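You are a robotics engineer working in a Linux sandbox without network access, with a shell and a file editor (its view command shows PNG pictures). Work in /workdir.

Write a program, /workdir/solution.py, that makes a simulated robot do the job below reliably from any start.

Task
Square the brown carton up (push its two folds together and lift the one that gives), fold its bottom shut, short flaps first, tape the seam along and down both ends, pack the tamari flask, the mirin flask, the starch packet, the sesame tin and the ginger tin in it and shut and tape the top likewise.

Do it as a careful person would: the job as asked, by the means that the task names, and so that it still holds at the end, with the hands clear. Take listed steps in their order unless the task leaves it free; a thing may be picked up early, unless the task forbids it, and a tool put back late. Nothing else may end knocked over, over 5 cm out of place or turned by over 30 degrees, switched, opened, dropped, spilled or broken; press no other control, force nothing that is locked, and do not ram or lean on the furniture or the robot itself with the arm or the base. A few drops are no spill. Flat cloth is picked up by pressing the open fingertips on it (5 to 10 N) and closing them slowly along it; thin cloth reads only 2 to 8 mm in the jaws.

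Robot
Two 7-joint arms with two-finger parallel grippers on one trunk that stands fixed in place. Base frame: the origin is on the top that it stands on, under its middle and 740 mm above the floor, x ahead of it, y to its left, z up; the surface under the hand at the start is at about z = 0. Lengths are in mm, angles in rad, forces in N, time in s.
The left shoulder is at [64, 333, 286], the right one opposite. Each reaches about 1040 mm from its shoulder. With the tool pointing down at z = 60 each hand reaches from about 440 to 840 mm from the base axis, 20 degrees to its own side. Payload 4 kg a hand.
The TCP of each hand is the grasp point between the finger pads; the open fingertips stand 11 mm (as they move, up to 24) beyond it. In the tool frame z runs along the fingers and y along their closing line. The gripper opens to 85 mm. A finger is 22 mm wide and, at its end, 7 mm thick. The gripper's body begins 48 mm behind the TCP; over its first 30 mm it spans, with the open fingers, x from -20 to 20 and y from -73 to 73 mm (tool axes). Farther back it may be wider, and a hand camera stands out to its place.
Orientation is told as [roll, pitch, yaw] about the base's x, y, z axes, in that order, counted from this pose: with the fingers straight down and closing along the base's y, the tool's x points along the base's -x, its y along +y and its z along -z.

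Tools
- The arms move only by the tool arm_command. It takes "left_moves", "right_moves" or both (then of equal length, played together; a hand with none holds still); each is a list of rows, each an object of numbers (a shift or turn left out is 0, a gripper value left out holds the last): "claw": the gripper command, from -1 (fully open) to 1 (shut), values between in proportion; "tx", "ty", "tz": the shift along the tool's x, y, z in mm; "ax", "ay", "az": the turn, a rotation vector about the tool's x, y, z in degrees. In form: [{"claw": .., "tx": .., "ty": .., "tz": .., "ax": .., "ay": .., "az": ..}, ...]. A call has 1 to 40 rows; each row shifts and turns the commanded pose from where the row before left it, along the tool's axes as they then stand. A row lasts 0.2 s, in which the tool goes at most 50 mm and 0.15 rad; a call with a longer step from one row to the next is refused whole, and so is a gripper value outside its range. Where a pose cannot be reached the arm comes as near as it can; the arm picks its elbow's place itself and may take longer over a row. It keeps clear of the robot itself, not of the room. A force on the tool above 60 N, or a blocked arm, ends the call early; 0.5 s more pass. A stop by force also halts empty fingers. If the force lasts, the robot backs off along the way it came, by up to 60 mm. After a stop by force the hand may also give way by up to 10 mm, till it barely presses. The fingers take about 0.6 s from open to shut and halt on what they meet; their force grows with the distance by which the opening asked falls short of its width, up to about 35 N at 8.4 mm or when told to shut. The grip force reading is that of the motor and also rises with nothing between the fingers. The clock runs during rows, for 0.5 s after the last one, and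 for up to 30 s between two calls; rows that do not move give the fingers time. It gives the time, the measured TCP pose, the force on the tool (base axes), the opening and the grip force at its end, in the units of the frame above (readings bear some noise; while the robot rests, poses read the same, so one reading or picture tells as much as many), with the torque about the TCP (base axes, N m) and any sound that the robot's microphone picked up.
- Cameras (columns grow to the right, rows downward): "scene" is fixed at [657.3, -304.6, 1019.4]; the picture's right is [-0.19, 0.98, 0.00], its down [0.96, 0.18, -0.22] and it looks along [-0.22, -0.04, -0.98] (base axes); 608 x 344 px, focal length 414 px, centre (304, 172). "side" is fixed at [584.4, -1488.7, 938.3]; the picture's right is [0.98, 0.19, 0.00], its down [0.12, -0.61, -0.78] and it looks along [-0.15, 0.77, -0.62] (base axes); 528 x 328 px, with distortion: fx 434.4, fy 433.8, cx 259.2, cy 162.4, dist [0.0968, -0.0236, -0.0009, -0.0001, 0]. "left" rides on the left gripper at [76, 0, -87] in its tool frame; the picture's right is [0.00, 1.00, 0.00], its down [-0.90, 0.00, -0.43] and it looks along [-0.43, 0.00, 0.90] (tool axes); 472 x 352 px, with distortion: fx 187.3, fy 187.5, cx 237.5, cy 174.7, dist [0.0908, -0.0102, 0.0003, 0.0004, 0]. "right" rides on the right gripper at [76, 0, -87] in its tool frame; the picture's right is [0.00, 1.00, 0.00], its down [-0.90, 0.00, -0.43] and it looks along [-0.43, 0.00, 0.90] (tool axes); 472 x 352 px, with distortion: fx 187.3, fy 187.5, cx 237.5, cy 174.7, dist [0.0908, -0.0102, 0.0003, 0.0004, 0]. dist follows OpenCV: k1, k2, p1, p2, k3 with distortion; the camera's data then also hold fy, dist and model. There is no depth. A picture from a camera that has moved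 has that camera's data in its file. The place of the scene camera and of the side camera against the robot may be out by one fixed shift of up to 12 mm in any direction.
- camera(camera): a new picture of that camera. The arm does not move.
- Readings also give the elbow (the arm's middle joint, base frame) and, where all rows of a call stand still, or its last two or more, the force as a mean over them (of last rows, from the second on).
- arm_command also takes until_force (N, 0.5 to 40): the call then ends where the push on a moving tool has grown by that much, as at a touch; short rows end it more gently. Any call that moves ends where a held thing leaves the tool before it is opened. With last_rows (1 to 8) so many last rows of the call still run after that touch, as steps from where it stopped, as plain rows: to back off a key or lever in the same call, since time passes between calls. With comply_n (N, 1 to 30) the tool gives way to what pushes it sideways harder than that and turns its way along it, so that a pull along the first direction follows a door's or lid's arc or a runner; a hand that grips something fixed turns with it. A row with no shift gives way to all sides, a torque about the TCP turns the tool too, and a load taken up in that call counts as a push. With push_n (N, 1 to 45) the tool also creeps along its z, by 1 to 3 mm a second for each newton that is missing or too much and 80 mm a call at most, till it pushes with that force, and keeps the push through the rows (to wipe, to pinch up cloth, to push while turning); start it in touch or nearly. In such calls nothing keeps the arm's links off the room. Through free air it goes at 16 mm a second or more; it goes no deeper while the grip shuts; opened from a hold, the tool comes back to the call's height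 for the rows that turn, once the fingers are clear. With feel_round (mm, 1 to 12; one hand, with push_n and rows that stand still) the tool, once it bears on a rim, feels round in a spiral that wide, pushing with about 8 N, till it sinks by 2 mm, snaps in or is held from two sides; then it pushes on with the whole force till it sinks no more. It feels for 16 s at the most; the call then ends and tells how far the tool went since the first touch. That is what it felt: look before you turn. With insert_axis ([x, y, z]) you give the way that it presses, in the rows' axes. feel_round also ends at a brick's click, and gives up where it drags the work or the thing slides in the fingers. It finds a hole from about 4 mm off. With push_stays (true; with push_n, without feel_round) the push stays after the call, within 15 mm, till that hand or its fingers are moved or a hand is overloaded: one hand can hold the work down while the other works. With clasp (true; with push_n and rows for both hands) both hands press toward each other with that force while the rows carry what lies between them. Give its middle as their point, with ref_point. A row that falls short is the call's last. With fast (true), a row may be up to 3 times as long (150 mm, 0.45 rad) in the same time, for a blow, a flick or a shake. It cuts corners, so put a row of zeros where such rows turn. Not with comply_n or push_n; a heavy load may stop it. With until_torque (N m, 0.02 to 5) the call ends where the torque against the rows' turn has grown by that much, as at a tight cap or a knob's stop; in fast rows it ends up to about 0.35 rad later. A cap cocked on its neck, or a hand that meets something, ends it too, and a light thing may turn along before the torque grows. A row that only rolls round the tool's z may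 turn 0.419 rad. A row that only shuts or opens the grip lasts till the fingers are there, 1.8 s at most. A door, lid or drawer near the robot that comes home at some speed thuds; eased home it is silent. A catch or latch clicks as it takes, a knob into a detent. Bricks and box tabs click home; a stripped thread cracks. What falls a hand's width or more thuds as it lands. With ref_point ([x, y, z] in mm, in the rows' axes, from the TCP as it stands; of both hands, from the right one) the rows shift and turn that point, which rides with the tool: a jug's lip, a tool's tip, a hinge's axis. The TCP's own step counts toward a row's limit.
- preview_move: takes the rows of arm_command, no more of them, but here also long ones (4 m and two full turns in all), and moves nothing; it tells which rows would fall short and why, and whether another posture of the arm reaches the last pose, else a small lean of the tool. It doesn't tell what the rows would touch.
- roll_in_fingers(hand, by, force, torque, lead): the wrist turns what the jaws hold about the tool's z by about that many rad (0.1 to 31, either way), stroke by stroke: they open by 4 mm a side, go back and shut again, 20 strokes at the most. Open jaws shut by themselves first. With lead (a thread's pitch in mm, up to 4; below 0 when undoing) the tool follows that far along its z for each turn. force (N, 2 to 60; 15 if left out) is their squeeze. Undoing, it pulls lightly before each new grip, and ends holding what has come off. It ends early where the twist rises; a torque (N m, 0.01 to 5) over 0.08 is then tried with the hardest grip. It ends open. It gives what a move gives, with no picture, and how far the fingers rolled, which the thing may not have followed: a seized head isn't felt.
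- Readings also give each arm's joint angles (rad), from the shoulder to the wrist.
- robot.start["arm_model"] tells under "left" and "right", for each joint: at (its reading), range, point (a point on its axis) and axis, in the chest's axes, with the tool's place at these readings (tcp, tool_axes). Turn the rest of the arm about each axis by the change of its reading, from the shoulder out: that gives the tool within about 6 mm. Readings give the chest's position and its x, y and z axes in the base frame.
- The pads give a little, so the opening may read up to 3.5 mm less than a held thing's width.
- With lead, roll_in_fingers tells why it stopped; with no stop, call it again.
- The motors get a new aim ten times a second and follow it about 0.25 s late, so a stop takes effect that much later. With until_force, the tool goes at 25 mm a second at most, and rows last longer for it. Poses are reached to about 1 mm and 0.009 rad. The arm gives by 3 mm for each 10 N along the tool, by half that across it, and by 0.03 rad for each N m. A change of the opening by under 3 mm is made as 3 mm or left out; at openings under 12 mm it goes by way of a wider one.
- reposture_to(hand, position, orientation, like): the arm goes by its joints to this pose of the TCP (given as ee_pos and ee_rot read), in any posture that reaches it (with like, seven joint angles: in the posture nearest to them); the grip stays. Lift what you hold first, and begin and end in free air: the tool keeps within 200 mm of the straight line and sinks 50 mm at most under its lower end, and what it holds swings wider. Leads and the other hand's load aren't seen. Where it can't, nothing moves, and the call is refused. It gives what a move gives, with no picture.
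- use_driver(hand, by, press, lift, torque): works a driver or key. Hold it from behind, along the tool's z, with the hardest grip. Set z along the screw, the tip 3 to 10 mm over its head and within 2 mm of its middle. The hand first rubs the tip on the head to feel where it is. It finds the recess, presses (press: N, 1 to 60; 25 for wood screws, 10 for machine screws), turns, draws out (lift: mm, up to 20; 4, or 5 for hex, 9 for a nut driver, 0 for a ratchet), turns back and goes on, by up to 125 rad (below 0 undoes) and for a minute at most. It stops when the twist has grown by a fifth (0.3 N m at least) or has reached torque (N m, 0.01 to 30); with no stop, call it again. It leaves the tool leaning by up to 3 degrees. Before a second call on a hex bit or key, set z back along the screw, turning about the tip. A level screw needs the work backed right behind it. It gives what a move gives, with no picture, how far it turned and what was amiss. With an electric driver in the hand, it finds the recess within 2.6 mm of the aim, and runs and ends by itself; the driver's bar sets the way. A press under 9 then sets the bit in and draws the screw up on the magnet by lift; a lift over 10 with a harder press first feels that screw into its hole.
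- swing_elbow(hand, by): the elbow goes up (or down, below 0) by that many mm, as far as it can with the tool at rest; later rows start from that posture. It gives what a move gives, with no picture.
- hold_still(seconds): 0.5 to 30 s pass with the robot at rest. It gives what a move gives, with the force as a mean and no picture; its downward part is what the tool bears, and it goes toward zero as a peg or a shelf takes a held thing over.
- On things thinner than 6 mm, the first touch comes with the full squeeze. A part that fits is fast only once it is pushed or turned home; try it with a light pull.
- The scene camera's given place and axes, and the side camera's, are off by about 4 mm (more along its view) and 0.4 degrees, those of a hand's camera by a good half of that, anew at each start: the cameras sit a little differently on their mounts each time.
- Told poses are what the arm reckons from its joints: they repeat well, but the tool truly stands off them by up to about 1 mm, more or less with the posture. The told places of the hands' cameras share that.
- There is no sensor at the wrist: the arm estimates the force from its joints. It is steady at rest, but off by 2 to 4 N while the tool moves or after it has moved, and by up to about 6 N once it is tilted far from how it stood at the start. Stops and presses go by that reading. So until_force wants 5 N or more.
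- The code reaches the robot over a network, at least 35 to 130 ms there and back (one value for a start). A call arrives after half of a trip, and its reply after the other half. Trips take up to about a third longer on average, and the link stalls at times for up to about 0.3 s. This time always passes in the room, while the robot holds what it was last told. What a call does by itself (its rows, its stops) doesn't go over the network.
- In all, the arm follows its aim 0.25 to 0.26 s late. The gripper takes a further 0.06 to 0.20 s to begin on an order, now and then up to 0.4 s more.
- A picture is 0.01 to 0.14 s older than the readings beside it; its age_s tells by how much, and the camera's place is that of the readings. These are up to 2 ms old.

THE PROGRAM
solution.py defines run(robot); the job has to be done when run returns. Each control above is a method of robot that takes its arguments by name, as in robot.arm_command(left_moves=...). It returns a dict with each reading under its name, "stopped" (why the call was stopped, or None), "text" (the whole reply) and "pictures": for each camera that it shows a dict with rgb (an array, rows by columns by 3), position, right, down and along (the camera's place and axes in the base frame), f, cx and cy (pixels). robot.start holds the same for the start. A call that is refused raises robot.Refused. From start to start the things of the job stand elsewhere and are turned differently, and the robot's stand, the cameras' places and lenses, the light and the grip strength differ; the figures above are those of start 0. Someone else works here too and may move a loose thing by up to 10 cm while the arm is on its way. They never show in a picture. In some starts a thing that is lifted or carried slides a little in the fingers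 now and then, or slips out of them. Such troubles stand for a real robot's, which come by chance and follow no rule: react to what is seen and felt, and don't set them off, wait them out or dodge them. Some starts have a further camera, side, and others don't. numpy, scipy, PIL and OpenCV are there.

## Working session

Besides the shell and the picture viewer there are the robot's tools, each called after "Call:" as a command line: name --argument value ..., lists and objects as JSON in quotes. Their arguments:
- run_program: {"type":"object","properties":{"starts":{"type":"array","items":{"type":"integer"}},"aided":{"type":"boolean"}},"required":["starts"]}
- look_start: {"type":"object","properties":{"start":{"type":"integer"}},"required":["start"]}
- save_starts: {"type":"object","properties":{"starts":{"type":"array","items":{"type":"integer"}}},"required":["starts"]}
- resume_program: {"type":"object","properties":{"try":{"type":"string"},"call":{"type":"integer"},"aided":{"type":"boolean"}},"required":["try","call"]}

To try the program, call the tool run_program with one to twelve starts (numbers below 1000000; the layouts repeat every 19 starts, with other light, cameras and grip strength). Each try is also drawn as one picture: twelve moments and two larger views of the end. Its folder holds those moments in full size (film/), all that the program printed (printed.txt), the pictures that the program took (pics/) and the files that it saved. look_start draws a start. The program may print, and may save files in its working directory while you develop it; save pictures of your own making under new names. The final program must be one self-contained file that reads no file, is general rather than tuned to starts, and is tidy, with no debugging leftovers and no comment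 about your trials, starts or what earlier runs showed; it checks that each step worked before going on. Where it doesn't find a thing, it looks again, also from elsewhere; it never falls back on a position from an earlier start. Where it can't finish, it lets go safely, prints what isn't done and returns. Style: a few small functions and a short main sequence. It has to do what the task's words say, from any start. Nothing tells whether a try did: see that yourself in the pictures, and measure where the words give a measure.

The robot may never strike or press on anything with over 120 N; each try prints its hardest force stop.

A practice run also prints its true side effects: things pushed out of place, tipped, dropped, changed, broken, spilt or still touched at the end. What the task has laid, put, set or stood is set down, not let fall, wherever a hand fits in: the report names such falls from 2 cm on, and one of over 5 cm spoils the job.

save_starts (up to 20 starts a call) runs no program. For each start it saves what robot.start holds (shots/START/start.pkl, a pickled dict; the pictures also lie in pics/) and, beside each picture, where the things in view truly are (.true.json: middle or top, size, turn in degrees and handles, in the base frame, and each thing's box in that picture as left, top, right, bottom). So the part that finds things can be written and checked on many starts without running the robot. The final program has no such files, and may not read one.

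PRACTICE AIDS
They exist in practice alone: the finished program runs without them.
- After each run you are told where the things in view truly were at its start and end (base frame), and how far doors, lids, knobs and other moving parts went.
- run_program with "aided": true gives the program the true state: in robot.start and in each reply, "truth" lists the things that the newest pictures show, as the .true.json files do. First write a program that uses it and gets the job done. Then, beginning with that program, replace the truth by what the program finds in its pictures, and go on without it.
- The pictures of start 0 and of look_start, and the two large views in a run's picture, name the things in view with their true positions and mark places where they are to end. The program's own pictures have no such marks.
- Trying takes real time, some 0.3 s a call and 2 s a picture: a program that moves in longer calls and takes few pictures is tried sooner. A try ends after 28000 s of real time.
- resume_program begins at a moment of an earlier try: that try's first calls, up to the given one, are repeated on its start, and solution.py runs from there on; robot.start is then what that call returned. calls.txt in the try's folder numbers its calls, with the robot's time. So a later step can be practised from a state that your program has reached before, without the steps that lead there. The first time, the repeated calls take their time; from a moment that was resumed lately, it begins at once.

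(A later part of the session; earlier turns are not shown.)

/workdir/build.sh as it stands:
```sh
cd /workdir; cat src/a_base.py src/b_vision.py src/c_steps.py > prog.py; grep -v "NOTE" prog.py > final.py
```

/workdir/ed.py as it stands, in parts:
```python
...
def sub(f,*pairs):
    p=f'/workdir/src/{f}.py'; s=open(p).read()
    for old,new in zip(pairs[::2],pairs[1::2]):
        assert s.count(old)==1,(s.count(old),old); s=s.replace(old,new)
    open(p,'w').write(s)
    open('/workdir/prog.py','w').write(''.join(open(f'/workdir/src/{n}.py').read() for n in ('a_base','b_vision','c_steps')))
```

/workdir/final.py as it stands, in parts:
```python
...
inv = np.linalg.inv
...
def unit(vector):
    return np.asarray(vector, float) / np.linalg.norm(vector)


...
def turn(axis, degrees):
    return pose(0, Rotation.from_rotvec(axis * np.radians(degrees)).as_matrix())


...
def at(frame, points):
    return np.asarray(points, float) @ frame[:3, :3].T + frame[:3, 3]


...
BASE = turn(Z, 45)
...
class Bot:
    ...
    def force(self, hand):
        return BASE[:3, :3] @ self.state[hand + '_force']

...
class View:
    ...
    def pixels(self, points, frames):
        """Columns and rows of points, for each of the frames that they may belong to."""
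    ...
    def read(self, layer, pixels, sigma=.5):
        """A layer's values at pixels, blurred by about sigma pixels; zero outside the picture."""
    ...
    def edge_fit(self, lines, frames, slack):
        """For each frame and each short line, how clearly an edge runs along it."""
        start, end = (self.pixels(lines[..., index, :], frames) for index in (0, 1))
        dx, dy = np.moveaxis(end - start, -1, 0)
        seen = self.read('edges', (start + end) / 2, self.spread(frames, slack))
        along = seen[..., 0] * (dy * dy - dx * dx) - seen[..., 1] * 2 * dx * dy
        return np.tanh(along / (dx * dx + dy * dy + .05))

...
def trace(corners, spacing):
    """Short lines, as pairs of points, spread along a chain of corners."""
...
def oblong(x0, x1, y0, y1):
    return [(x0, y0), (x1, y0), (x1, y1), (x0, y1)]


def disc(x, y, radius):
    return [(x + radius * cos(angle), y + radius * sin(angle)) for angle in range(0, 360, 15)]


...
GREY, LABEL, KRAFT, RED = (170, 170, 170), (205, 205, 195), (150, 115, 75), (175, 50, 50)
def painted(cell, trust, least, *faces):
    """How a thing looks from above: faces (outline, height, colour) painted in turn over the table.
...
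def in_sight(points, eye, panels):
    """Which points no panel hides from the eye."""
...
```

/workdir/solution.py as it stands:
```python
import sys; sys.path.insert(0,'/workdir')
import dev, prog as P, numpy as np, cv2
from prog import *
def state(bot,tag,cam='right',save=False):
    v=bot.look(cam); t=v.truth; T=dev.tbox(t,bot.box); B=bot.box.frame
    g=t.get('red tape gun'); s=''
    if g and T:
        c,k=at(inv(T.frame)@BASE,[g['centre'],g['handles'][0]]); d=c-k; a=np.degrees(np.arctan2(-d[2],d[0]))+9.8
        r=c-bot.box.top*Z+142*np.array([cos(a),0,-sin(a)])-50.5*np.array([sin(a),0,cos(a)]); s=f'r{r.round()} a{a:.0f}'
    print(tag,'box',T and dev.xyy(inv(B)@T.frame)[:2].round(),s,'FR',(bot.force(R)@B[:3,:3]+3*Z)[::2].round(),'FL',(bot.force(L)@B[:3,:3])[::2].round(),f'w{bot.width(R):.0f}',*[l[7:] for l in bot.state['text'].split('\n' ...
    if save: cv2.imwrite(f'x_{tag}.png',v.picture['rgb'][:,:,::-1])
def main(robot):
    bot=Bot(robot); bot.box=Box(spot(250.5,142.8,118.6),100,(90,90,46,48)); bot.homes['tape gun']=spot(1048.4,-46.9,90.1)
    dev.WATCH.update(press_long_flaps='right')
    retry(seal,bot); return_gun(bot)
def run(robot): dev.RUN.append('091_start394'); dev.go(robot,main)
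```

```bash
cd /workdir; sed -n 401,760p src/c_steps.py
```

```text
    bot.go(R, raised(on_nose(nose, 0), 30), 55)
    bot.feel(R, on_nose(nose, 0))
    bot.grip(R, 19.5)
    bot.carrying = 'overturned gun'
    bot.go(R, [on_nose(nose @ shift(-1.5 * angle, 0, 0), angle) for angle in range(10, 91, 10)], step=15)
    bot.go(R, raised(bot.goal[R], 45), step=15, wait=4)
    bot.grip(R, 0)
    check(18 < bot.width(R) < 27, 'the handle of the tape gun is not between the fingers')
    nose, spin = spot(860, 110, 90), 180 - spin
    bot.travel(R, shift(840, -20, 350) @ DOWN)
    bot.go(R, raised(on_nose(nose, 50, 50), 70))
    bot.go(R, on_nose(nose, 50, 50), step=15)
    bot.grip(R, 19.5)
    bot.go(R, [on_nose(nose, angle, angle) for angle in range(44, 0, -5)], step=12)
    bot.carrying = None
    bot.grip(R, 55)
    bot.go(R, raised(bot.goal[R], 100), 85)


def find_gun(bot):
    """Where the gun lies; one that a fall has overturned is righted first."""
    if 'tape gun' not in bot.places:
        try:
            survey(bot, 'tape gun')
        except Trouble:
            right_gun(bot)
            survey(bot, 'tape gun')
    return bot.places['tape gun']


def slide_gun(bot, goal):
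    """Press two fingertips on the roll and slide the gun over the table."""
    def on_roll(frame, z):
        attitude = slant(-90, np.clip((frame[0, 3] - 930) / 5, 15, 52))
        return touch(frame, attitude, [38, -12, 54 + z], width=70)

    def hover(frame):
        return toward_shoulder(on_roll(frame, 130))

    find_gun(bot)
    bot.grip(R, 85)
    gun = close_in(bot, 'tape gun', hover)
    bot.homes.setdefault('tape gun', gun)
    if near(gun, goal, 15, 10):
        return
    bot.go(R, on_roll(gun, 15), 70)
    bot.go(R, on_roll(gun, -10), step=6, wait=2)
    bot.go(R, [on_roll(blend(gun, goal, share), -10) for share in np.linspace(0, 1, 16)], step=15, wait=2)
    bot.go(R, hover(goal), 85)
    bot.places['tape gun'] = goal
    check(near(close_in(bot, 'tape gun', hover), goal, 20, 15), 'the tape gun did not slide into place')


def fetch_gun(bot):
    """Take the gun by its handle, after sliding it nearer if it lies too far out for that."""
    def hover(frame):
        return toward_shoulder(raised(backed(frame @ GUN_GRASP, 60), 70))

    if not at_hand(find_gun(bot)):
        slide_gun(bot, GUN_AT_HAND)
    bot.grip(R, 85)
    gun = close_in(bot, 'tape gun', hover)
    check(at_hand(gun), 'the tape gun lies out of reach')
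    bot.go(R, backed(gun @ GUN_GRASP, 60), 55)
    bot.feel(R, gun @ GUN_GRASP)
    bot.grip(R, 0)
    check(18 < bot.width(R) < 27, 'the handle of the tape gun is not between the fingers')
    bot.carrying = 'tape gun'
    bot.homes.setdefault('tape gun', bot.places.pop('tape gun'))
    bot.go(R, raised(bot.goal[R], 20), step=10)
    bot.go(R, GUN_AIRBORNE)
    gun_grasp(bot)


def gun_grasp(bot, last=None):
    """The tool's pose in the frame of the gun that it holds; the last one if the gun is not made out."""
    gun = locate_held_gun(bot.look(R), bot.tool(R) @ inv(GUN_GRASP))
    grasp = last if gun is None else inv(gun) @ bot.tool(R)
    check(grasp is not None and bot.width(R) > 18, 'the tape gun slipped in the fingers')
    return grasp


def stow_gun(bot):
    """Lay the gun down where it came from, or as near to that as the hand reaches."""
    if bot.carrying != 'tape gun':
        return
    place = bot.homes['tape gun'] if at_hand(bot.homes['tape gun']) else GUN_AT_HAND
    bot.goal[R] = bot.tool(R)
    if bot.goal[R][0, 3] < 520:
        bot.go(R, pose([520, 40, 300], blend(bot.goal[R], GUN_AIRBORNE, .4)[:3, :3]))
    bot.go(R, GUN_AIRBORNE)
    grasp = place @ gun_grasp(bot, GUN_GRASP)
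    bot.go(R, raised(grasp, 25))
    bot.feel(R, raised(grasp, -3), step=3)
    bot.carrying, bot.places['tape gun'] = None, place
    bot.grip(R, 55)
    bot.go(R, [backed(grasp, 60), toward_shoulder(raised(backed(grasp, 60), 120))])


def run_tape(bot):
    """Roll the tape up the far end, along the seam and down the near end, and cut it off."""
    def gun(x, z, slope):
        """The gun with its roller at x and z from the middle of the top, its handle raised by slope."""
        return box.frame @ shift(x, 0, box.top + z) @ turn(Y, slope) @ aim(0, -Y, x=X) @ shift(-ROLLER)

    def roll(*stations, step=5, **options):
        path = []
        for a, b in zip(stations, stations[1:]):
            count = int(max(np.hypot(b[0] - a[0], b[1] - a[1]) / step, abs(b[2] - a[2]) / 2)) + 1
            path += [gun(*station) @ grasp for station in np.linspace(a, b, count + 1)[1:]]
        bot.go(R, path, **options)

    box, hold = bot.box, partial(on_seam, bot.box)
    ready = gun(125, 60, 80) @ GUN_GRASP
    bot.go(R, [pose([420, 120, 380], blend(bot.goal[R], ready, .7)[:3, :3]), ready])
    grasp = gun_grasp(bot)
    roll((125, 60, 80), (127, 30, 82), (127, -TAIL, 82), step=20)
    roll((127, -TAIL, 82), (102, -TAIL, 82), step=3, wait=2)
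    roll((102, -TAIL, 82), (102, -6, 82), (101, 4, 82), (97, 10, 82), (86, 10, 82), (80, 5, 82), (60, 4, 80))
    bot.go(L, [hold(-55, 0, 30), hold(40, 105, 70)], 85)
    grasp = gun_grasp(bot, grasp)
    roll((60, 4, 80), (-15, -1, 55))
    grasp = gun_grasp(bot, grasp)
    roll((-15, -1, 55), (-90, -4, 30.5))
    bot.go(L, [hold(45, 0, 30), hold(45, 0, -7)], step=15)
    roll((-90, -4, 30.5), (-132, -3, 30), step=4)
    box = box._replace(frame=box.frame @ shift(0, 6, 0))  # pressing turns the gun aside in the jaws
    roll((-132, -3, 30), (-132, -14, 30), (-122, -14, 30), step=4)
    press = dict(push_n=7, insert_axis=(box.frame[:3, 0] @ bot.goal[R][:3, :3]).tolist())
    bot.go(R, bot.goal[R], wait=7, **press)
    bot.go(R, raised(bot.goal[R], 14 - TAIL), step=4, **press)
    x, _, z = at(inv(box.frame) @ bot.goal[R] @ inv(grasp), ROLLER) - box.top * Z
    roll((x, z, 30), (x, z, 54))
    roll((x, z, 54), (x - 40, z, 54), (-170, 60, 50), step=20)
    bot.box = bot.box._replace(bare=48)
    bot.go(L, hold(45, 40, 150), 85)


def seal(bot):
    """Fold the upper flaps, short ones first, and tape the seam."""
    if max(bot.box.flaps) < 15:
        shove(bot, WORK)
    if min(bot.box.flaps[:2]) < 45:
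        fold_short_flaps(bot)
    (fold_long_flaps if min(bot.box.flaps[2:]) < 45 else press_long_flaps)(bot)
    pressing = bot.goal[L]
    check(min(find_box(bot, [R], flaps=(90,) * 4).flaps[2:]) > 75, 'a long flap is not shut')
    retry(fetch_gun, bot, hands=[R])
    bot.go(L, pressing)  # any stop of the other hand lets this one go slack
    run_tape(bot)
    retry(stow_gun, bot, hands=[R])
    box = find_box(bot)
    bot.travel(R, box.frame @ watch([-205, -80, box.top + 130], [-100, 0, box.top - 30], -Z, 15))
    check(min(box.flaps[2:]) > 65 and is_taped([bot.look(hand) for hand in HANDS], box),
          'the tape does not hold the seam')


def return_gun(bot):
    retry(slide_gun, bot, bot.homes['tape gun'], hands=[R])


# ---------------------------------------------------------------- turning over and packing

Good = namedtuple('Good', 'size slot attitude sidestep')
GOODS = {'tamari flask': Good((108, 33, 33), (72, -8, 8), lean(-25, 0, 90), 0),
         'mirin flask': Good((108, 33, 33), (34, -8, 8), lean(0, 0, 90), 12),
         'starch packet': Good((75, 45, 36), (-63, -8, 8), lean(25, 0, 90), 0),
         'sesame tin': Good((45, 45, 38), (-16, 33, 4), lean(0, -20, 0), 0),
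         'ginger tin': Good((43, 43, 40), (-16, -33, 4), lean(0, 20, 0), 0)}
BACK_OF_TABLE = shift(800, 190, 0) @ turn(X, -27) @ shift(0, 50, 0), (720, 100, 300)


def turn_over(bot):
    """Clasp the carton between the left fingertips and the open right hand, and roll it over them."""
    def hands(middle, left_lean, right_lean, roll, off):
        edge = np.sign(90 - right_lean) * 10 * (1 - sin(right_lean))
        return (touch(middle, lean(-20, left_lean, 90), [0, 74 + off, -10 * sin(left_lean)], Y),
                touch(middle @ turn(Y, roll), lean(0, -right_lean, 90), [0, -74 - off, edge], -Y, 60))

    def follow(*stations, off=-4, **options):
        path = [stations[0]]
        for a, b in zip(stations, stations[1:]):
            change = np.subtract(b[1:], a[1:])
            count = int(max(gap(a[0], b[0])[0] / 25, *np.abs(change) / 5)) + 1
            path += [(blend(a[0], b[0], share), *a[1:] + share * change)
                     for share in np.linspace(0, 1, count + 1)[1:]]
        bot.move(*zip(*[hands(*station, off) for station in path]), **options)

    start, aloft, end = raised(bot.box.frame, 89), spot(295, 110, 68, 205), raised(LANDING, 80)
    bot.grip_both(0, 60)
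    for hand, tool, height in zip(HANDS, hands(start, 20, 17, 0, 15), (110, 150)):
        bot.travel(hand, raised(tool, height))
    follow((start, 20, 17, 0), off=15)
    follow((start, 20, 17, 0), step=4, wait=2)
    follow((start, 20, 17, 0), (raised(start, 60), 20, 17, 0),
           (blend(raised(start, 110), aloft, .7), 22, 30, 0), (aloft, 34, 65, 25))
    follow((aloft, 34, 65, 25), (aloft, 34, 90, 90), (aloft, 34, 115, 155))
    follow((aloft, 34, 115, 155), (blend(aloft, end, .3), 26, 140, 180), (raised(end, 15), 20, 155, 180))
    follow((end, 20, 155, 180), step=4, wait=1)
    follow((end, 20, 155, 180), off=20, step=10)
    follow((raised(end, 130), 20, 155, 180), off=20)
    bot.box = Box(LANDING, UPRIGHT, (0, 0, 0, 0))
    find_box(bot)


def bend_long_flaps(bot, path, outcome):
    """Lead the fingertips along mirrored paths of points and normals, to leave the flaps at an angle."""
    def stroke(side):
        attitude, mirror = lean(-12 * (side > 0), 11 * side, 90 + 90 * side), np.array([1, side, 1])
        return [touch(bot.box.frame, attitude, point * mirror, normal * mirror) for point, normal in path]

    left, right = stroke(1), stroke(-1)
    bot.grip_both(0, 0)
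    bot.travel(R, right[0])
    bot.travel(L, left[0])
    bot.move(left[1:-2], right[1:-2], step=12, wait=5)
    bot.move(left[-2:], right[-2:], step=20)
    box = find_box(bot, flaps=(*bot.box.flaps[:2], outcome, outcome))
    check(max(abs(flap - outcome) for flap in box.flaps[2:]) < 18, 'a long flap did not bend')


def splay(bot):
    """Bend the long flaps outward, out of the packing hand's way."""
    def inside(angle, radius=52, off=2):
        normal = np.array([0, -cos(angle), sin(angle)])
        return [0, 72 + radius * sin(angle), 98 + radius * cos(angle)] + off * normal, normal

    sweep = map(inside, [*range(0, 106, 7), 105, 105, 105, *range(91, 34, -14)])
    bend_long_flaps(bot, [inside(0, 110, 8), inside(0, 52, 8), *sweep, inside(35, 130)], -52)


def unsplay(bot):
    """Stand the long flaps up again."""
    def outside(angle, off=0, up=0):
        return np.array([0, 74 + 72 * sin(angle) + off, 80 + 72 * cos(angle) + up]), Y

    sweep = map(outside, np.linspace(62, 0, 10))
    path = [outside(62, 14, 90), outside(62, 14), *sweep, outside(0, 15), outside(0, 15, 60)]
    bend_long_flaps(bot, path, -16)


def choose_grasp(name, frame, blocks):
    """The most upright grasp across a good that the arm reaches and that keeps clear of the blocks."""
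    def drawback(choice):
        pitch, tool = choice
        room = clearance(R, tool, width + 20, blocks)
        return abs(pitch) / 8 + max(0, 10 - room) / 3 + abs(posture(R, tool)[6]) / 10

    length, width, height = GOODS[name].size
    choices = [(pitch, backed(frame @ spot(0, 0, yaw, height - 18) @ turn(Y, pitch) @ DOWN, tip(width)))
               for yaw in range(0, 360, 180 if length > width else 30) for pitch in range(-32, 33, 8)]
    choices = [(pitch, tool) for pitch, tool in choices
               if reaches(R, tool, backed(tool, 50), raised(tool, 110))]
    check(choices, f'the {name} lies out of reach')
    return min(choices, key=drawback)[1]


def pick(bot, name):
    """Lift a good; gives the frame in which it lay and the tool's pose in that frame."""
    blocks = [(bot.places[other], GOODS[other].size) for other in GOODS
              if other != name and other in bot.places]
    blocks += [(bot.box.frame, (218, 282, 150)), BACK_OF_TABLE]
    width = GOODS[name].size[1]
    bot.grip(R, 85)
    frame = close_in(bot, name, lambda frame: raised(choose_grasp(name, frame, blocks), 110))
    grasp = choose_grasp(name, frame, blocks)
    bot.go(R, backed(grasp, 50), width + 20)
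    bot.feel(R, grasp)
    check(near(bot.goal[R], grasp, 6, 5), f'the fingers met something on the way to the {name}')
    bot.grip(R, 0)
    check(abs(bot.width(R) - width) < 6, f'the {name} is not between the fingers')
    bot.carrying = name
    del bot.places[name]
    bot.go(R, raised(grasp, 80))
    bot.travel(R, raised(grasp, 210))
    return frame, inv(frame) @ grasp


def set_down(bot, name, tool):
    width = GOODS[name].size[1]
    bot.feel(R, raised(tool, -1), step=4)
    check(bot.width(R) > width - 6, f'the {name} slipped out of the fingers')
    bot.carrying = None
    bot.grip(R, width + 7)
    bot.go(R, backed(bot.goal[R], 30), step=8)
    bot.go(R, backed(bot.goal[R], 170))


def put(bot, name, origin, grasp):
    """Lower the good onto its slot, the hand leaning away from the nearest wall."""
    def tool(aside=0):
        block = np.multiply(size, np.argwhere(np.ones((2, 2, 2))) - [.5, .5, 0])
        corners = at(attitude @ inv(grasp), block)
        foot = *corners[:, :2].mean(axis=0), corners[:, 2].min()
        return bot.box.frame @ shift(np.subtract(slot, foot) - aside * X) @ attitude

    size, slot, attitude, sidestep = GOODS[name]
    bot.travel(R, backed(tool(sidestep), 215))
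    views = [bot.look(hand) for hand in HANDS]
    bot.box = bot.box._replace(frame=(locate_box(views, bot.box) or bot.box).frame)
    slide = slide_in_jaws(views[1], name, bot.tool(R), grasp)
    grasp = grasp @ shift(-slide, 0, 0)
    if abs(slide) > 21:
        bot.travel(R, raised(origin @ grasp, 210))
        bot.go(R, raised(origin @ grasp, 50))
        set_down(bot, name, origin @ grasp)
        bot.places[name] = origin
        raise Trouble(f'the {name} slid in the fingers')
    bot.go(R, [backed(tool(sidestep), 200), backed(tool(sidestep), 50)], step=25)
    if sidestep:
        bot.feel(R, backed(tool(sidestep), 4))
    set_down(bot, name, tool())


def is_packed(bot, name, doubt=0):
    bot.travel(R, bot.box.frame @ watch([0, 10, 330], [0, 0, 0], Y, 10))
    return locate([bot.look(R)], name, raised(bot.box.frame, 8), 80, 180, doubt) is not None


def pack_good(bot, name):
    """Pack a good, unless it was lost from sight and turns out to lie in the carton."""
    bot.travel(L, REST)
    if name in bot.places or not is_packed(bot, name):
        put(bot, name, *pick(bot, name))
        check(is_packed(bot, name, .12), f'the {name} is not in the carton')


def pack(bot):
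    survey(bot, *GOODS)
    nearest = min(bot.places[name][0, 3] for name in GOODS)
    retry(shove, bot, spot(np.clip(nearest - 210, 185, 265), 175, 85))
    retry(splay, bot)
    for name in GOODS:
        retry(pack_good, bot, name)
    find_box(bot)
    retry(unsplay, bot)


# ---------------------------------------------------------------- the job

STAGES = (('squaring the carton up', square_up),
          ('shutting and taping its bottom', partial(retry, seal)),
          ('turning it over', turn_over),
          ('packing it', pack),
          ('shutting and taping its top', partial(retry, seal)),
          ('putting the tape gun back', return_gun))


def run(robot):
    bot = Bot(robot)
    for index, (_, stage) in enumerate(STAGES):
        try:
            stage(bot)
        except Trouble as trouble:
            print(f'Stopped: {trouble}. Not done:', ', '.join(name for name, _ in STAGES[index:]) + '.')
            with suppress(Trouble):
                back_off(bot)
            return
    print('The carton is packed and taped shut.')
```

```bash
cd /workdir; cat ed.py; cat whole.py; cat dev.py; awk 'length>110 {print FILENAME": "FNR": "length}' src/*.py; python -m pyflakes final.py 2>&1 | head; nproc
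```

```text
"""ed.sub(file, old, new): exact single replacement"""
def sub(f,*pairs):
    p=f'/workdir/src/{f}.py'; s=open(p).read()
    for old,new in zip(pairs[::2],pairs[1::2]):
        assert s.count(old)==1,(s.count(old),old); s=s.replace(old,new)
    open(p,'w').write(s)
    open('/workdir/prog.py','w').write(''.join(open(f'/workdir/src/{n}.py').read() for n in ('a_base','b_vision','c_steps')))
import sys; sys.path.insert(0,'/workdir')
import dev
def run(robot):
    dev.go(robot)
"""logging, and the true state in place of chosen seeing functions"""
import sys, pickle, os, numpy as np, cv2, traceback
import prog as P
from prog import *
import util
np.set_printoptions(precision=1,suppress=True,linewidth=250)
WATCH={}; RUN=[]; N=[0]; LOG=[None]; BOT=[None]
def log(*a):
    print(*a,file=LOG[0],flush=True)
def where():
    f=[l for l in traceback.extract_stack() if l.filename.endswith('prog.py') and l.name not in ('call','move','go','grip','grip_both','travel','look','run','<listcomp>','feel','close_on_flap','roll','follow','reposture','find_carton','<lambda>')]
    return f'{f[-1].name}:{f[-1].lineno}' if f else ''
def xyy(F): return None if F is None else np.array([F[0,3],F[1,3],np.degrees(np.arctan2(F[1,0],F[0,0]))])
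def tframe(t,name):
    if name=='carton':
        c=t.get('brown carton inside')
        return c and BASE@spot(*c['top'][:2],c['yaw'])@shift(70,42,0)
    c=t.get('red tape gun' if name=='tape gun' else name)
    return c and BASE@spot(*c['centre'][:2],c['yaw'])
def merged(views):
    t={}
    for v in views: t.update(v.truth)
    return t
def tbox(t,box):
    expected,top,flaps=box[:3]
    c=t.get('brown carton inside')
    if not c: return None
    y0=xyy(expected)[2]; F=spot(*at(BASE,c['top'])[:2],y0+(c['yaw']+45-y0+90)%180-90); a=list(flaps); known=[0]*4
    for n,v in t.items():
        if n.endswith('flap'):
            p=at(inv(F)@BASE,v['pivot'])
            if p[2]>top-20: i=(0 if p[0]>0 else 1) if abs(p[0])>80 else (2 if p[1]>0 else 3); a[i]=v['now']; known[i]=1
    b=box._replace(frame=F,flaps=tuple(a)); tbox.known=known; return b
def rough_gun(p):
    im=util.rect(p,inv(BASE),850,1300,-250,250,res=2,z=54).astype(float); b,g,r=im.transpose(2,0,1)
    m=((r>1.45*g)&(abs(g-b)<.22*r)&(r>90)).astype(np.uint8); d=cv2.distanceTransform(m,cv2.DIST_L2,3); i,j=np.unravel_index(d.argmax(),d.shape)
    return spot(850+2*j+10,250-2*i-38,90)
def t_search_table(views,names):
    t=merged(views); o={n:tframe(t,n) for n in names}
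    if 'tape gun' in names and o['tape gun'] is None: o['tape gun']=rough_gun(views[0].picture)
    return {n:f for n,f in o.items() if f is not None}
def t_locate(views,name,*a): return tframe(merged(views),name)
def t_locate_held_gun(view,expected):
    t=view.truth.get('red tape gun')
    if not t: return None
    tool=expected@GUN_GRASP; return tool@inv(t_gun_grasp(view,tool))
def t_locate_box(views,expected): return tbox(merged(views),expected)
def gun_hand(x,z,a): return shift(x,-17,z)@turn(Y,-a)@DOWN
def t_gun_grasp(view,tool):
    t=view.truth.get('red tape gun')
    if not t: return GUN_GRASP
    c,k=at(inv(tool)@BASE,[t['centre'],t['handles'][0]]); d=c-k; a=np.degrees(np.arctan2(d[2],d[0])); e=-at(gun_hand(0,0,a),c); return gun_hand(e[0],e[2]+29,a)
def t_is_taped(*a): return True
def t_is_inside(*a): return True
def brief(r):
    if isinstance(r,dict): return {k:brief(v) for k,v in r.items()}
    if isinstance(r,Box): return f'{xyy(r.frame)} {np.round(r.flaps)}'
    if isinstance(r,np.ndarray) and r.shape==(4,4): return f'{xyy(r)}' if abs(r[2,2]-1)<1e-6 else f'{r[:3,3]} a{np.degrees(np.arctan2(r[0,2],-r[2,2])):.1f}'
    return r
def carton(t):
    c=t.get('brown carton')
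    return '' if not c else f"[{at(BASE,c['centre'])} yaw {c['yaw']+45} tilt {c['tilt']} "+' '.join(''.join(w[0] for w in n.split()[2:])+'=%.0f'%v['now'] for n,v in sorted(t.items()) if 'now' in v and 'carton' in n)+']'
def t_slide_in_jaws(view,name,tool,grasp):
    t=view.truth.get(name)
    return t and at(inv(tool)@BASE,t['centre'])-at(inv(grasp),[0,0,GOODS[name].size[2]/2])
SEE=('locate','locate_box','locate_held_gun','is_taped','slide_in_jaws')
def plain(a):
    if isinstance(a,P.View): return dict(picture=a.picture,truth=a.truth,camera=a.name,hands=a.hands,mount=a.mount)
    if isinstance(a,Box): return dict(box=tuple(a))
    return [plain(x) for x in a] if isinstance(a,list) else a
def install(truthful=SEE):
    if hasattr(P,'_orig'): return
    P._orig=1; LOG[0]=open('log.txt','w'); os.makedirs('see',exist_ok=True)
    call=Bot.call
    def logged(s,control,**k):
        BOT[0]=s; w=where()
        try: r=call(s,control,**k)
        except Trouble as e: log(w,'TROUBLE',e); raise
        hs=[h for h in HANDS if h+'_moves' in k or k.get('hand')==h]; st=s.state; N[0]+=1
        log(f"#{N[0]} {st['t']:.0f}s {w}",*[f"{h[0].upper()}{s.tool(h)[:3,3].round()} e{gap(s.tool(h),s.goal[h])[0]*(control=='arm_command'):.0f} F{s.force(h)} w{s.width(h):.1f}" for h in hs],*[l for l in st['text'].split('\n') if l.startswith('heard')],r or '')
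        if r: print(f"#{N[0]}",w,r)
        if w.split(':')[0] in WATCH and control=='arm_command':
            v=s.look(WATCH[w.split(':')[0]]); cv2.imwrite(f'w{N[0]-1:03d}.png',v.picture['rgb'][:,:,::-1]); log('        ',carton(v.truth))
        pickle.dump({k:v for k,v in st.items() if k!='pictures'},open('end.state','wb'))
        return r
    Bot.call=logged
    def look(s,camera):
        r=s.robot.camera(camera=camera); N[0]+=1; hs=[(s.tool(h),s.width(h)) for h in HANDS]; v=P.View(r['pictures'][camera],hs,s.mounts.get(camera,0)); v.hands=hs; v.mount=s.mounts.get(camera,0)
        v.picture=r['pictures'][camera]; v.truth={t['name']:t for t in r.get('truth',[])}; v.name=camera; v.jaws=s.width(camera) if camera in HANDS else None; return v
    Bot.look=look
    init=Bot.__init__
    def init2(s,robot):
        if RUN:
            real=P.mount_error,P.View; P.mount_error=P.View=lambda *a:0; robot.start['pictures']={L:0,R:0,**robot.start.get('pictures',{})}
            init(s,robot); P.mount_error,P.View=real; s.mounts=pickle.load(open(f'/workdir/runs/{RUN[0]}/mounts.pkl','rb'))
        else: init(s,robot); log('   mounts',*s.mounts.values(),np.round(P.NOTE[-2:],2)*100)
        pickle.dump(s.mounts,open('mounts.pkl','wb'))
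    Bot.__init__=init2
    def wrap(name):
        own=getattr(P,name,None); true=globals()['t_'+name]
        def f(*a):
            w=where(); views=a[0] if isinstance(a[0],list) else [a[0]]; t=merged(views)
            r=(true if name in truthful else own)(*a)
            pickle.dump(dict(fn=name,where=w,args=[plain(x) for x in a],result=plain(r)),open(f'see/{N[0]:03d}_{name}.pkl','wb'))
            T=true(*a) if t else None; note='q%.2f'%np.ravel(P.NOTE[-1])[0] if name not in truthful and hasattr(P,'NOTE') else ''
            if name=='locate_held_gun': tool=a[1]@GUN_GRASP; o=[g is not None and brief(inv(g)@tool) for g in (r,T)]
            elif name=='locate_box': o=[brief(r),T and r and f'err {xyy(inv(T.frame)@r.frame)} {np.round(np.subtract(r.flaps,T.flaps)*tbox.known)}',carton(t)]
            elif name=='locate': o=[a[1],brief(r),T is not None and r is not None and f'err {xyy(inv(T)@r)}',carton(t) if a[1]=='carton' else '']
            elif name=='slide_in_jaws': o=[a[1],r,np.array(P.NOTE[-1][1:]),'true',T]
            else: o=[np.round(np.multiply(P.NOTE[-3:],100)),r,carton(t)]
            log(f'   #{N[0]} {w} {name}',note,*o)
            if w.startswith('is_packed') and name=='locate': F=BOT[0].box.frame; log('      ',[(n[:3],at(inv(F)@BASE,t[n]['centre']).round().tolist(),t[n].get('tilt')) for n in GOODS if n in t and np.abs(at(inv(F)@BASE,t[n]['centre'])).max()<110])
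            return r
        setattr(P,name,f)
    for n in SEE: wrap(n)
    def chk(good,complaint):
        if not good: log('TROUBLE',where(),complaint); raise Trouble(complaint)
    P.check=chk
def go(robot,main=None,truthful=()):
    install(truthful)
    try: (main or P.run)(robot); print('done')
    except Trouble as e: w=[f'{l.name}:{l.lineno}' for l in traceback.extract_tb(e.__traceback__) if l.filename.endswith('prog.py')]; print('TROUBLE',e,w); log('TROUBLE',e,w)
src/b_vision.py: 37: 119
src/b_vision.py: 91: 133
src/b_vision.py: 98: 112
src/b_vision.py: 114: 112
src/b_vision.py: 172: 111
src/b_vision.py: 209: 130
src/b_vision.py: 219: 114
src/b_vision.py: 239: 121
src/b_vision.py: 263: 113
src/b_vision.py: 275: 115
python3.13: No module named pyflakes
2
```

```bash
cd /workdir; cat > e_tmp.py <<'EOF'
from ed import sub
sub('b_vision',
"""                cv2.circle(self.free, pixel.astype(int).tolist(), int((radius + 5) * self.picture['f'] / depth), 0, -1)
""",
"""                size = int((radius + 5) * self.picture['f'] / depth)
                cv2.circle(self.free, pixel.astype(int).tolist(), size, 0, -1)
""",
"""    slides, turns = (size * np.arange(-round(span / size), round(span / size) + 1) for span, size in ((reach, step), (swing, notch)))
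""",
"""    slides, turns = (size * np.arange(-round(span / size), round(span / size) + 1)
                     for span, size in ((reach, step), (swing, notch)))
""",
'''    """The best rated frame near a given one, and its rating; the leaders of each round go on to a finer one."""
''',
'''    """The best rated frame near a given one, and its rating, by a search in ever finer rounds."""
''',
"""        lines += [a + (b - a) * (index + .5) / count + np.outer([-1, 1], unit(b - a)) for index in range(count)]
""",
"""        ends = np.outer([-1, 1], unit(b - a))
        lines += [a + (b - a) * (index + .5) / count + ends for index in range(count)]
""",
"""    return painted(6, 1.2, 1.03, (disc(0, 0, radius), height, body), (oblong(-17, 17, -10, 10), height, LABEL))
""",
"""    return painted(6, 1.2, 1.03, (disc(0, 0, radius), height, body),
                   (oblong(-17, 17, -10, 10), height, LABEL))
""",
"""                           (oblong(-27, 167, -120, 120), 13, KRAFT), (oblong(-170, 170, -48, 48), 12, KRAFT)),
""",
"""                           (oblong(-27, 167, -120, 120), 13, KRAFT),
                           (oblong(-170, 170, -48, 48), 12, KRAFT)),
""",
"""    rings = [[(*corner, z) for corner in disc(36.5, 9.5, radius)] for radius, z in ((54, 55), (38, 55), (14, 59))]
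    lines = np.vstack([trace(ring, 15) for ring in rings] + [trace([(-22, -25, 42), (-22, -11, 42)], 2)])
""",
"""    rings = [trace([(*corner, z) for corner in disc(36.5, 9.5, radius)], 15)
             for radius, z in ((54, 55), (38, 55), (14, 59))]
    lines = np.vstack([*rings, trace([(-22, -25, 42), (-22, -11, 42)], 2)])
""",
"""    if angle is None:
        return at(hinge, [(2, y * (half + 2), z) for y, z in ((-1, 0), (-1, -fold), (1, -fold), (1, 0))])
    return at(hinge @ turn(Y, -angle), [(0, y * (half - 2), z) for y, z in ((-1, 0), (-1, length), (1, length), (1, 0))])
""",
"""    corners = (-1, 0), (-1, 1), (1, 1), (1, 0)
    if angle is None:
        return at(hinge, [(2, y * (half + 2), -z * fold) for y, z in corners])
    return at(hinge @ turn(Y, -angle), [(0, y * (half - 2), z * length) for y, z in corners])
""",
"""        shown = [in_sight(lines.mean(axis=2), at(inv(frame), view.eye), others)
                 & (view.read('free', view.pixels(lines.mean(axis=2), frame))[..., 0] > .5) for view in views]
        return lines, shown
""",
"""        middles = lines.mean(axis=2)
        return lines, [in_sight(middles, at(inv(frame), view.eye), others)
                       & (view.read('free', view.pixels(middles, frame))[..., 0] > .5) for view in views]
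""",
"""        return sum((view.edge_fit(lines, frames, slack) * seen).sum(axis=-1) for view, seen in zip(views, shown))
""",
"""        return sum((view.edge_fit(lines, frames, slack) * seen).sum(axis=-1)
                   for view, seen in zip(views, shown))
""",
"""    for reach, step, swing, play in ((110, 11, 28, [0]), (12, 4, 6, range(-9, 10, 3)), (4, 2, 2, range(-4, 5, 2))):
""",
"""    rounds = (110, 11, 28, [0]), (12, 4, 6, range(-9, 10, 3)), (4, 2, 2, range(-4, 5, 2))
    for reach, step, swing, play in rounds:
""")
EOF
python e_tmp.py; sh build.sh; awk 'length>108 {print FILENAME": "FNR": "length}' final.py
python - <<'EOF'
import ast,re
s=open('/workdir/final.py').read(); t=ast.parse(s)
names=[n.name for n in ast.walk(t) if isinstance(n,(ast.FunctionDef,ast.ClassDef))]+[x.id for n in t.body if isinstance(n,ast.Assign) for tg in n.targets for x in ast.walk(tg) if isinstance(x,ast.Name)]
print([n for n in names if len(re.findall(r'\b'+n+r'\b',s))<2])
import importlib,sys; sys.path.insert(0,'/workdir'); import final; print('ok', len(s.splitlines()))
EOF
cp final.py solution.py; cp final.py final_v1.py
```

```text
final.py: 574: 109
final.py: 585: 109
final.py: 606: 110
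final.py: 1126: 109
['run', 'force']
ok 1366
```

```bash
cd /workdir; cat > e_tmp.py <<'EOF'
from ed import sub
sub('a_base',
"""    def force(self, hand):
        return BASE[:3, :3] @ self.state[hand + '_force']

""","")
EOF
python e_tmp.py; sed -i "s/^def log(\*a):/Bot.force=lambda s,h: BASE[:3,:3]@s.state[h+'_force']\ndef log(*a):/" dev.py; sh build.sh; cp final.py solution.py; cp final.py final_v1.py; python -c "import dev"; grep -n NOTE final.py
```

```text
(no output)
```

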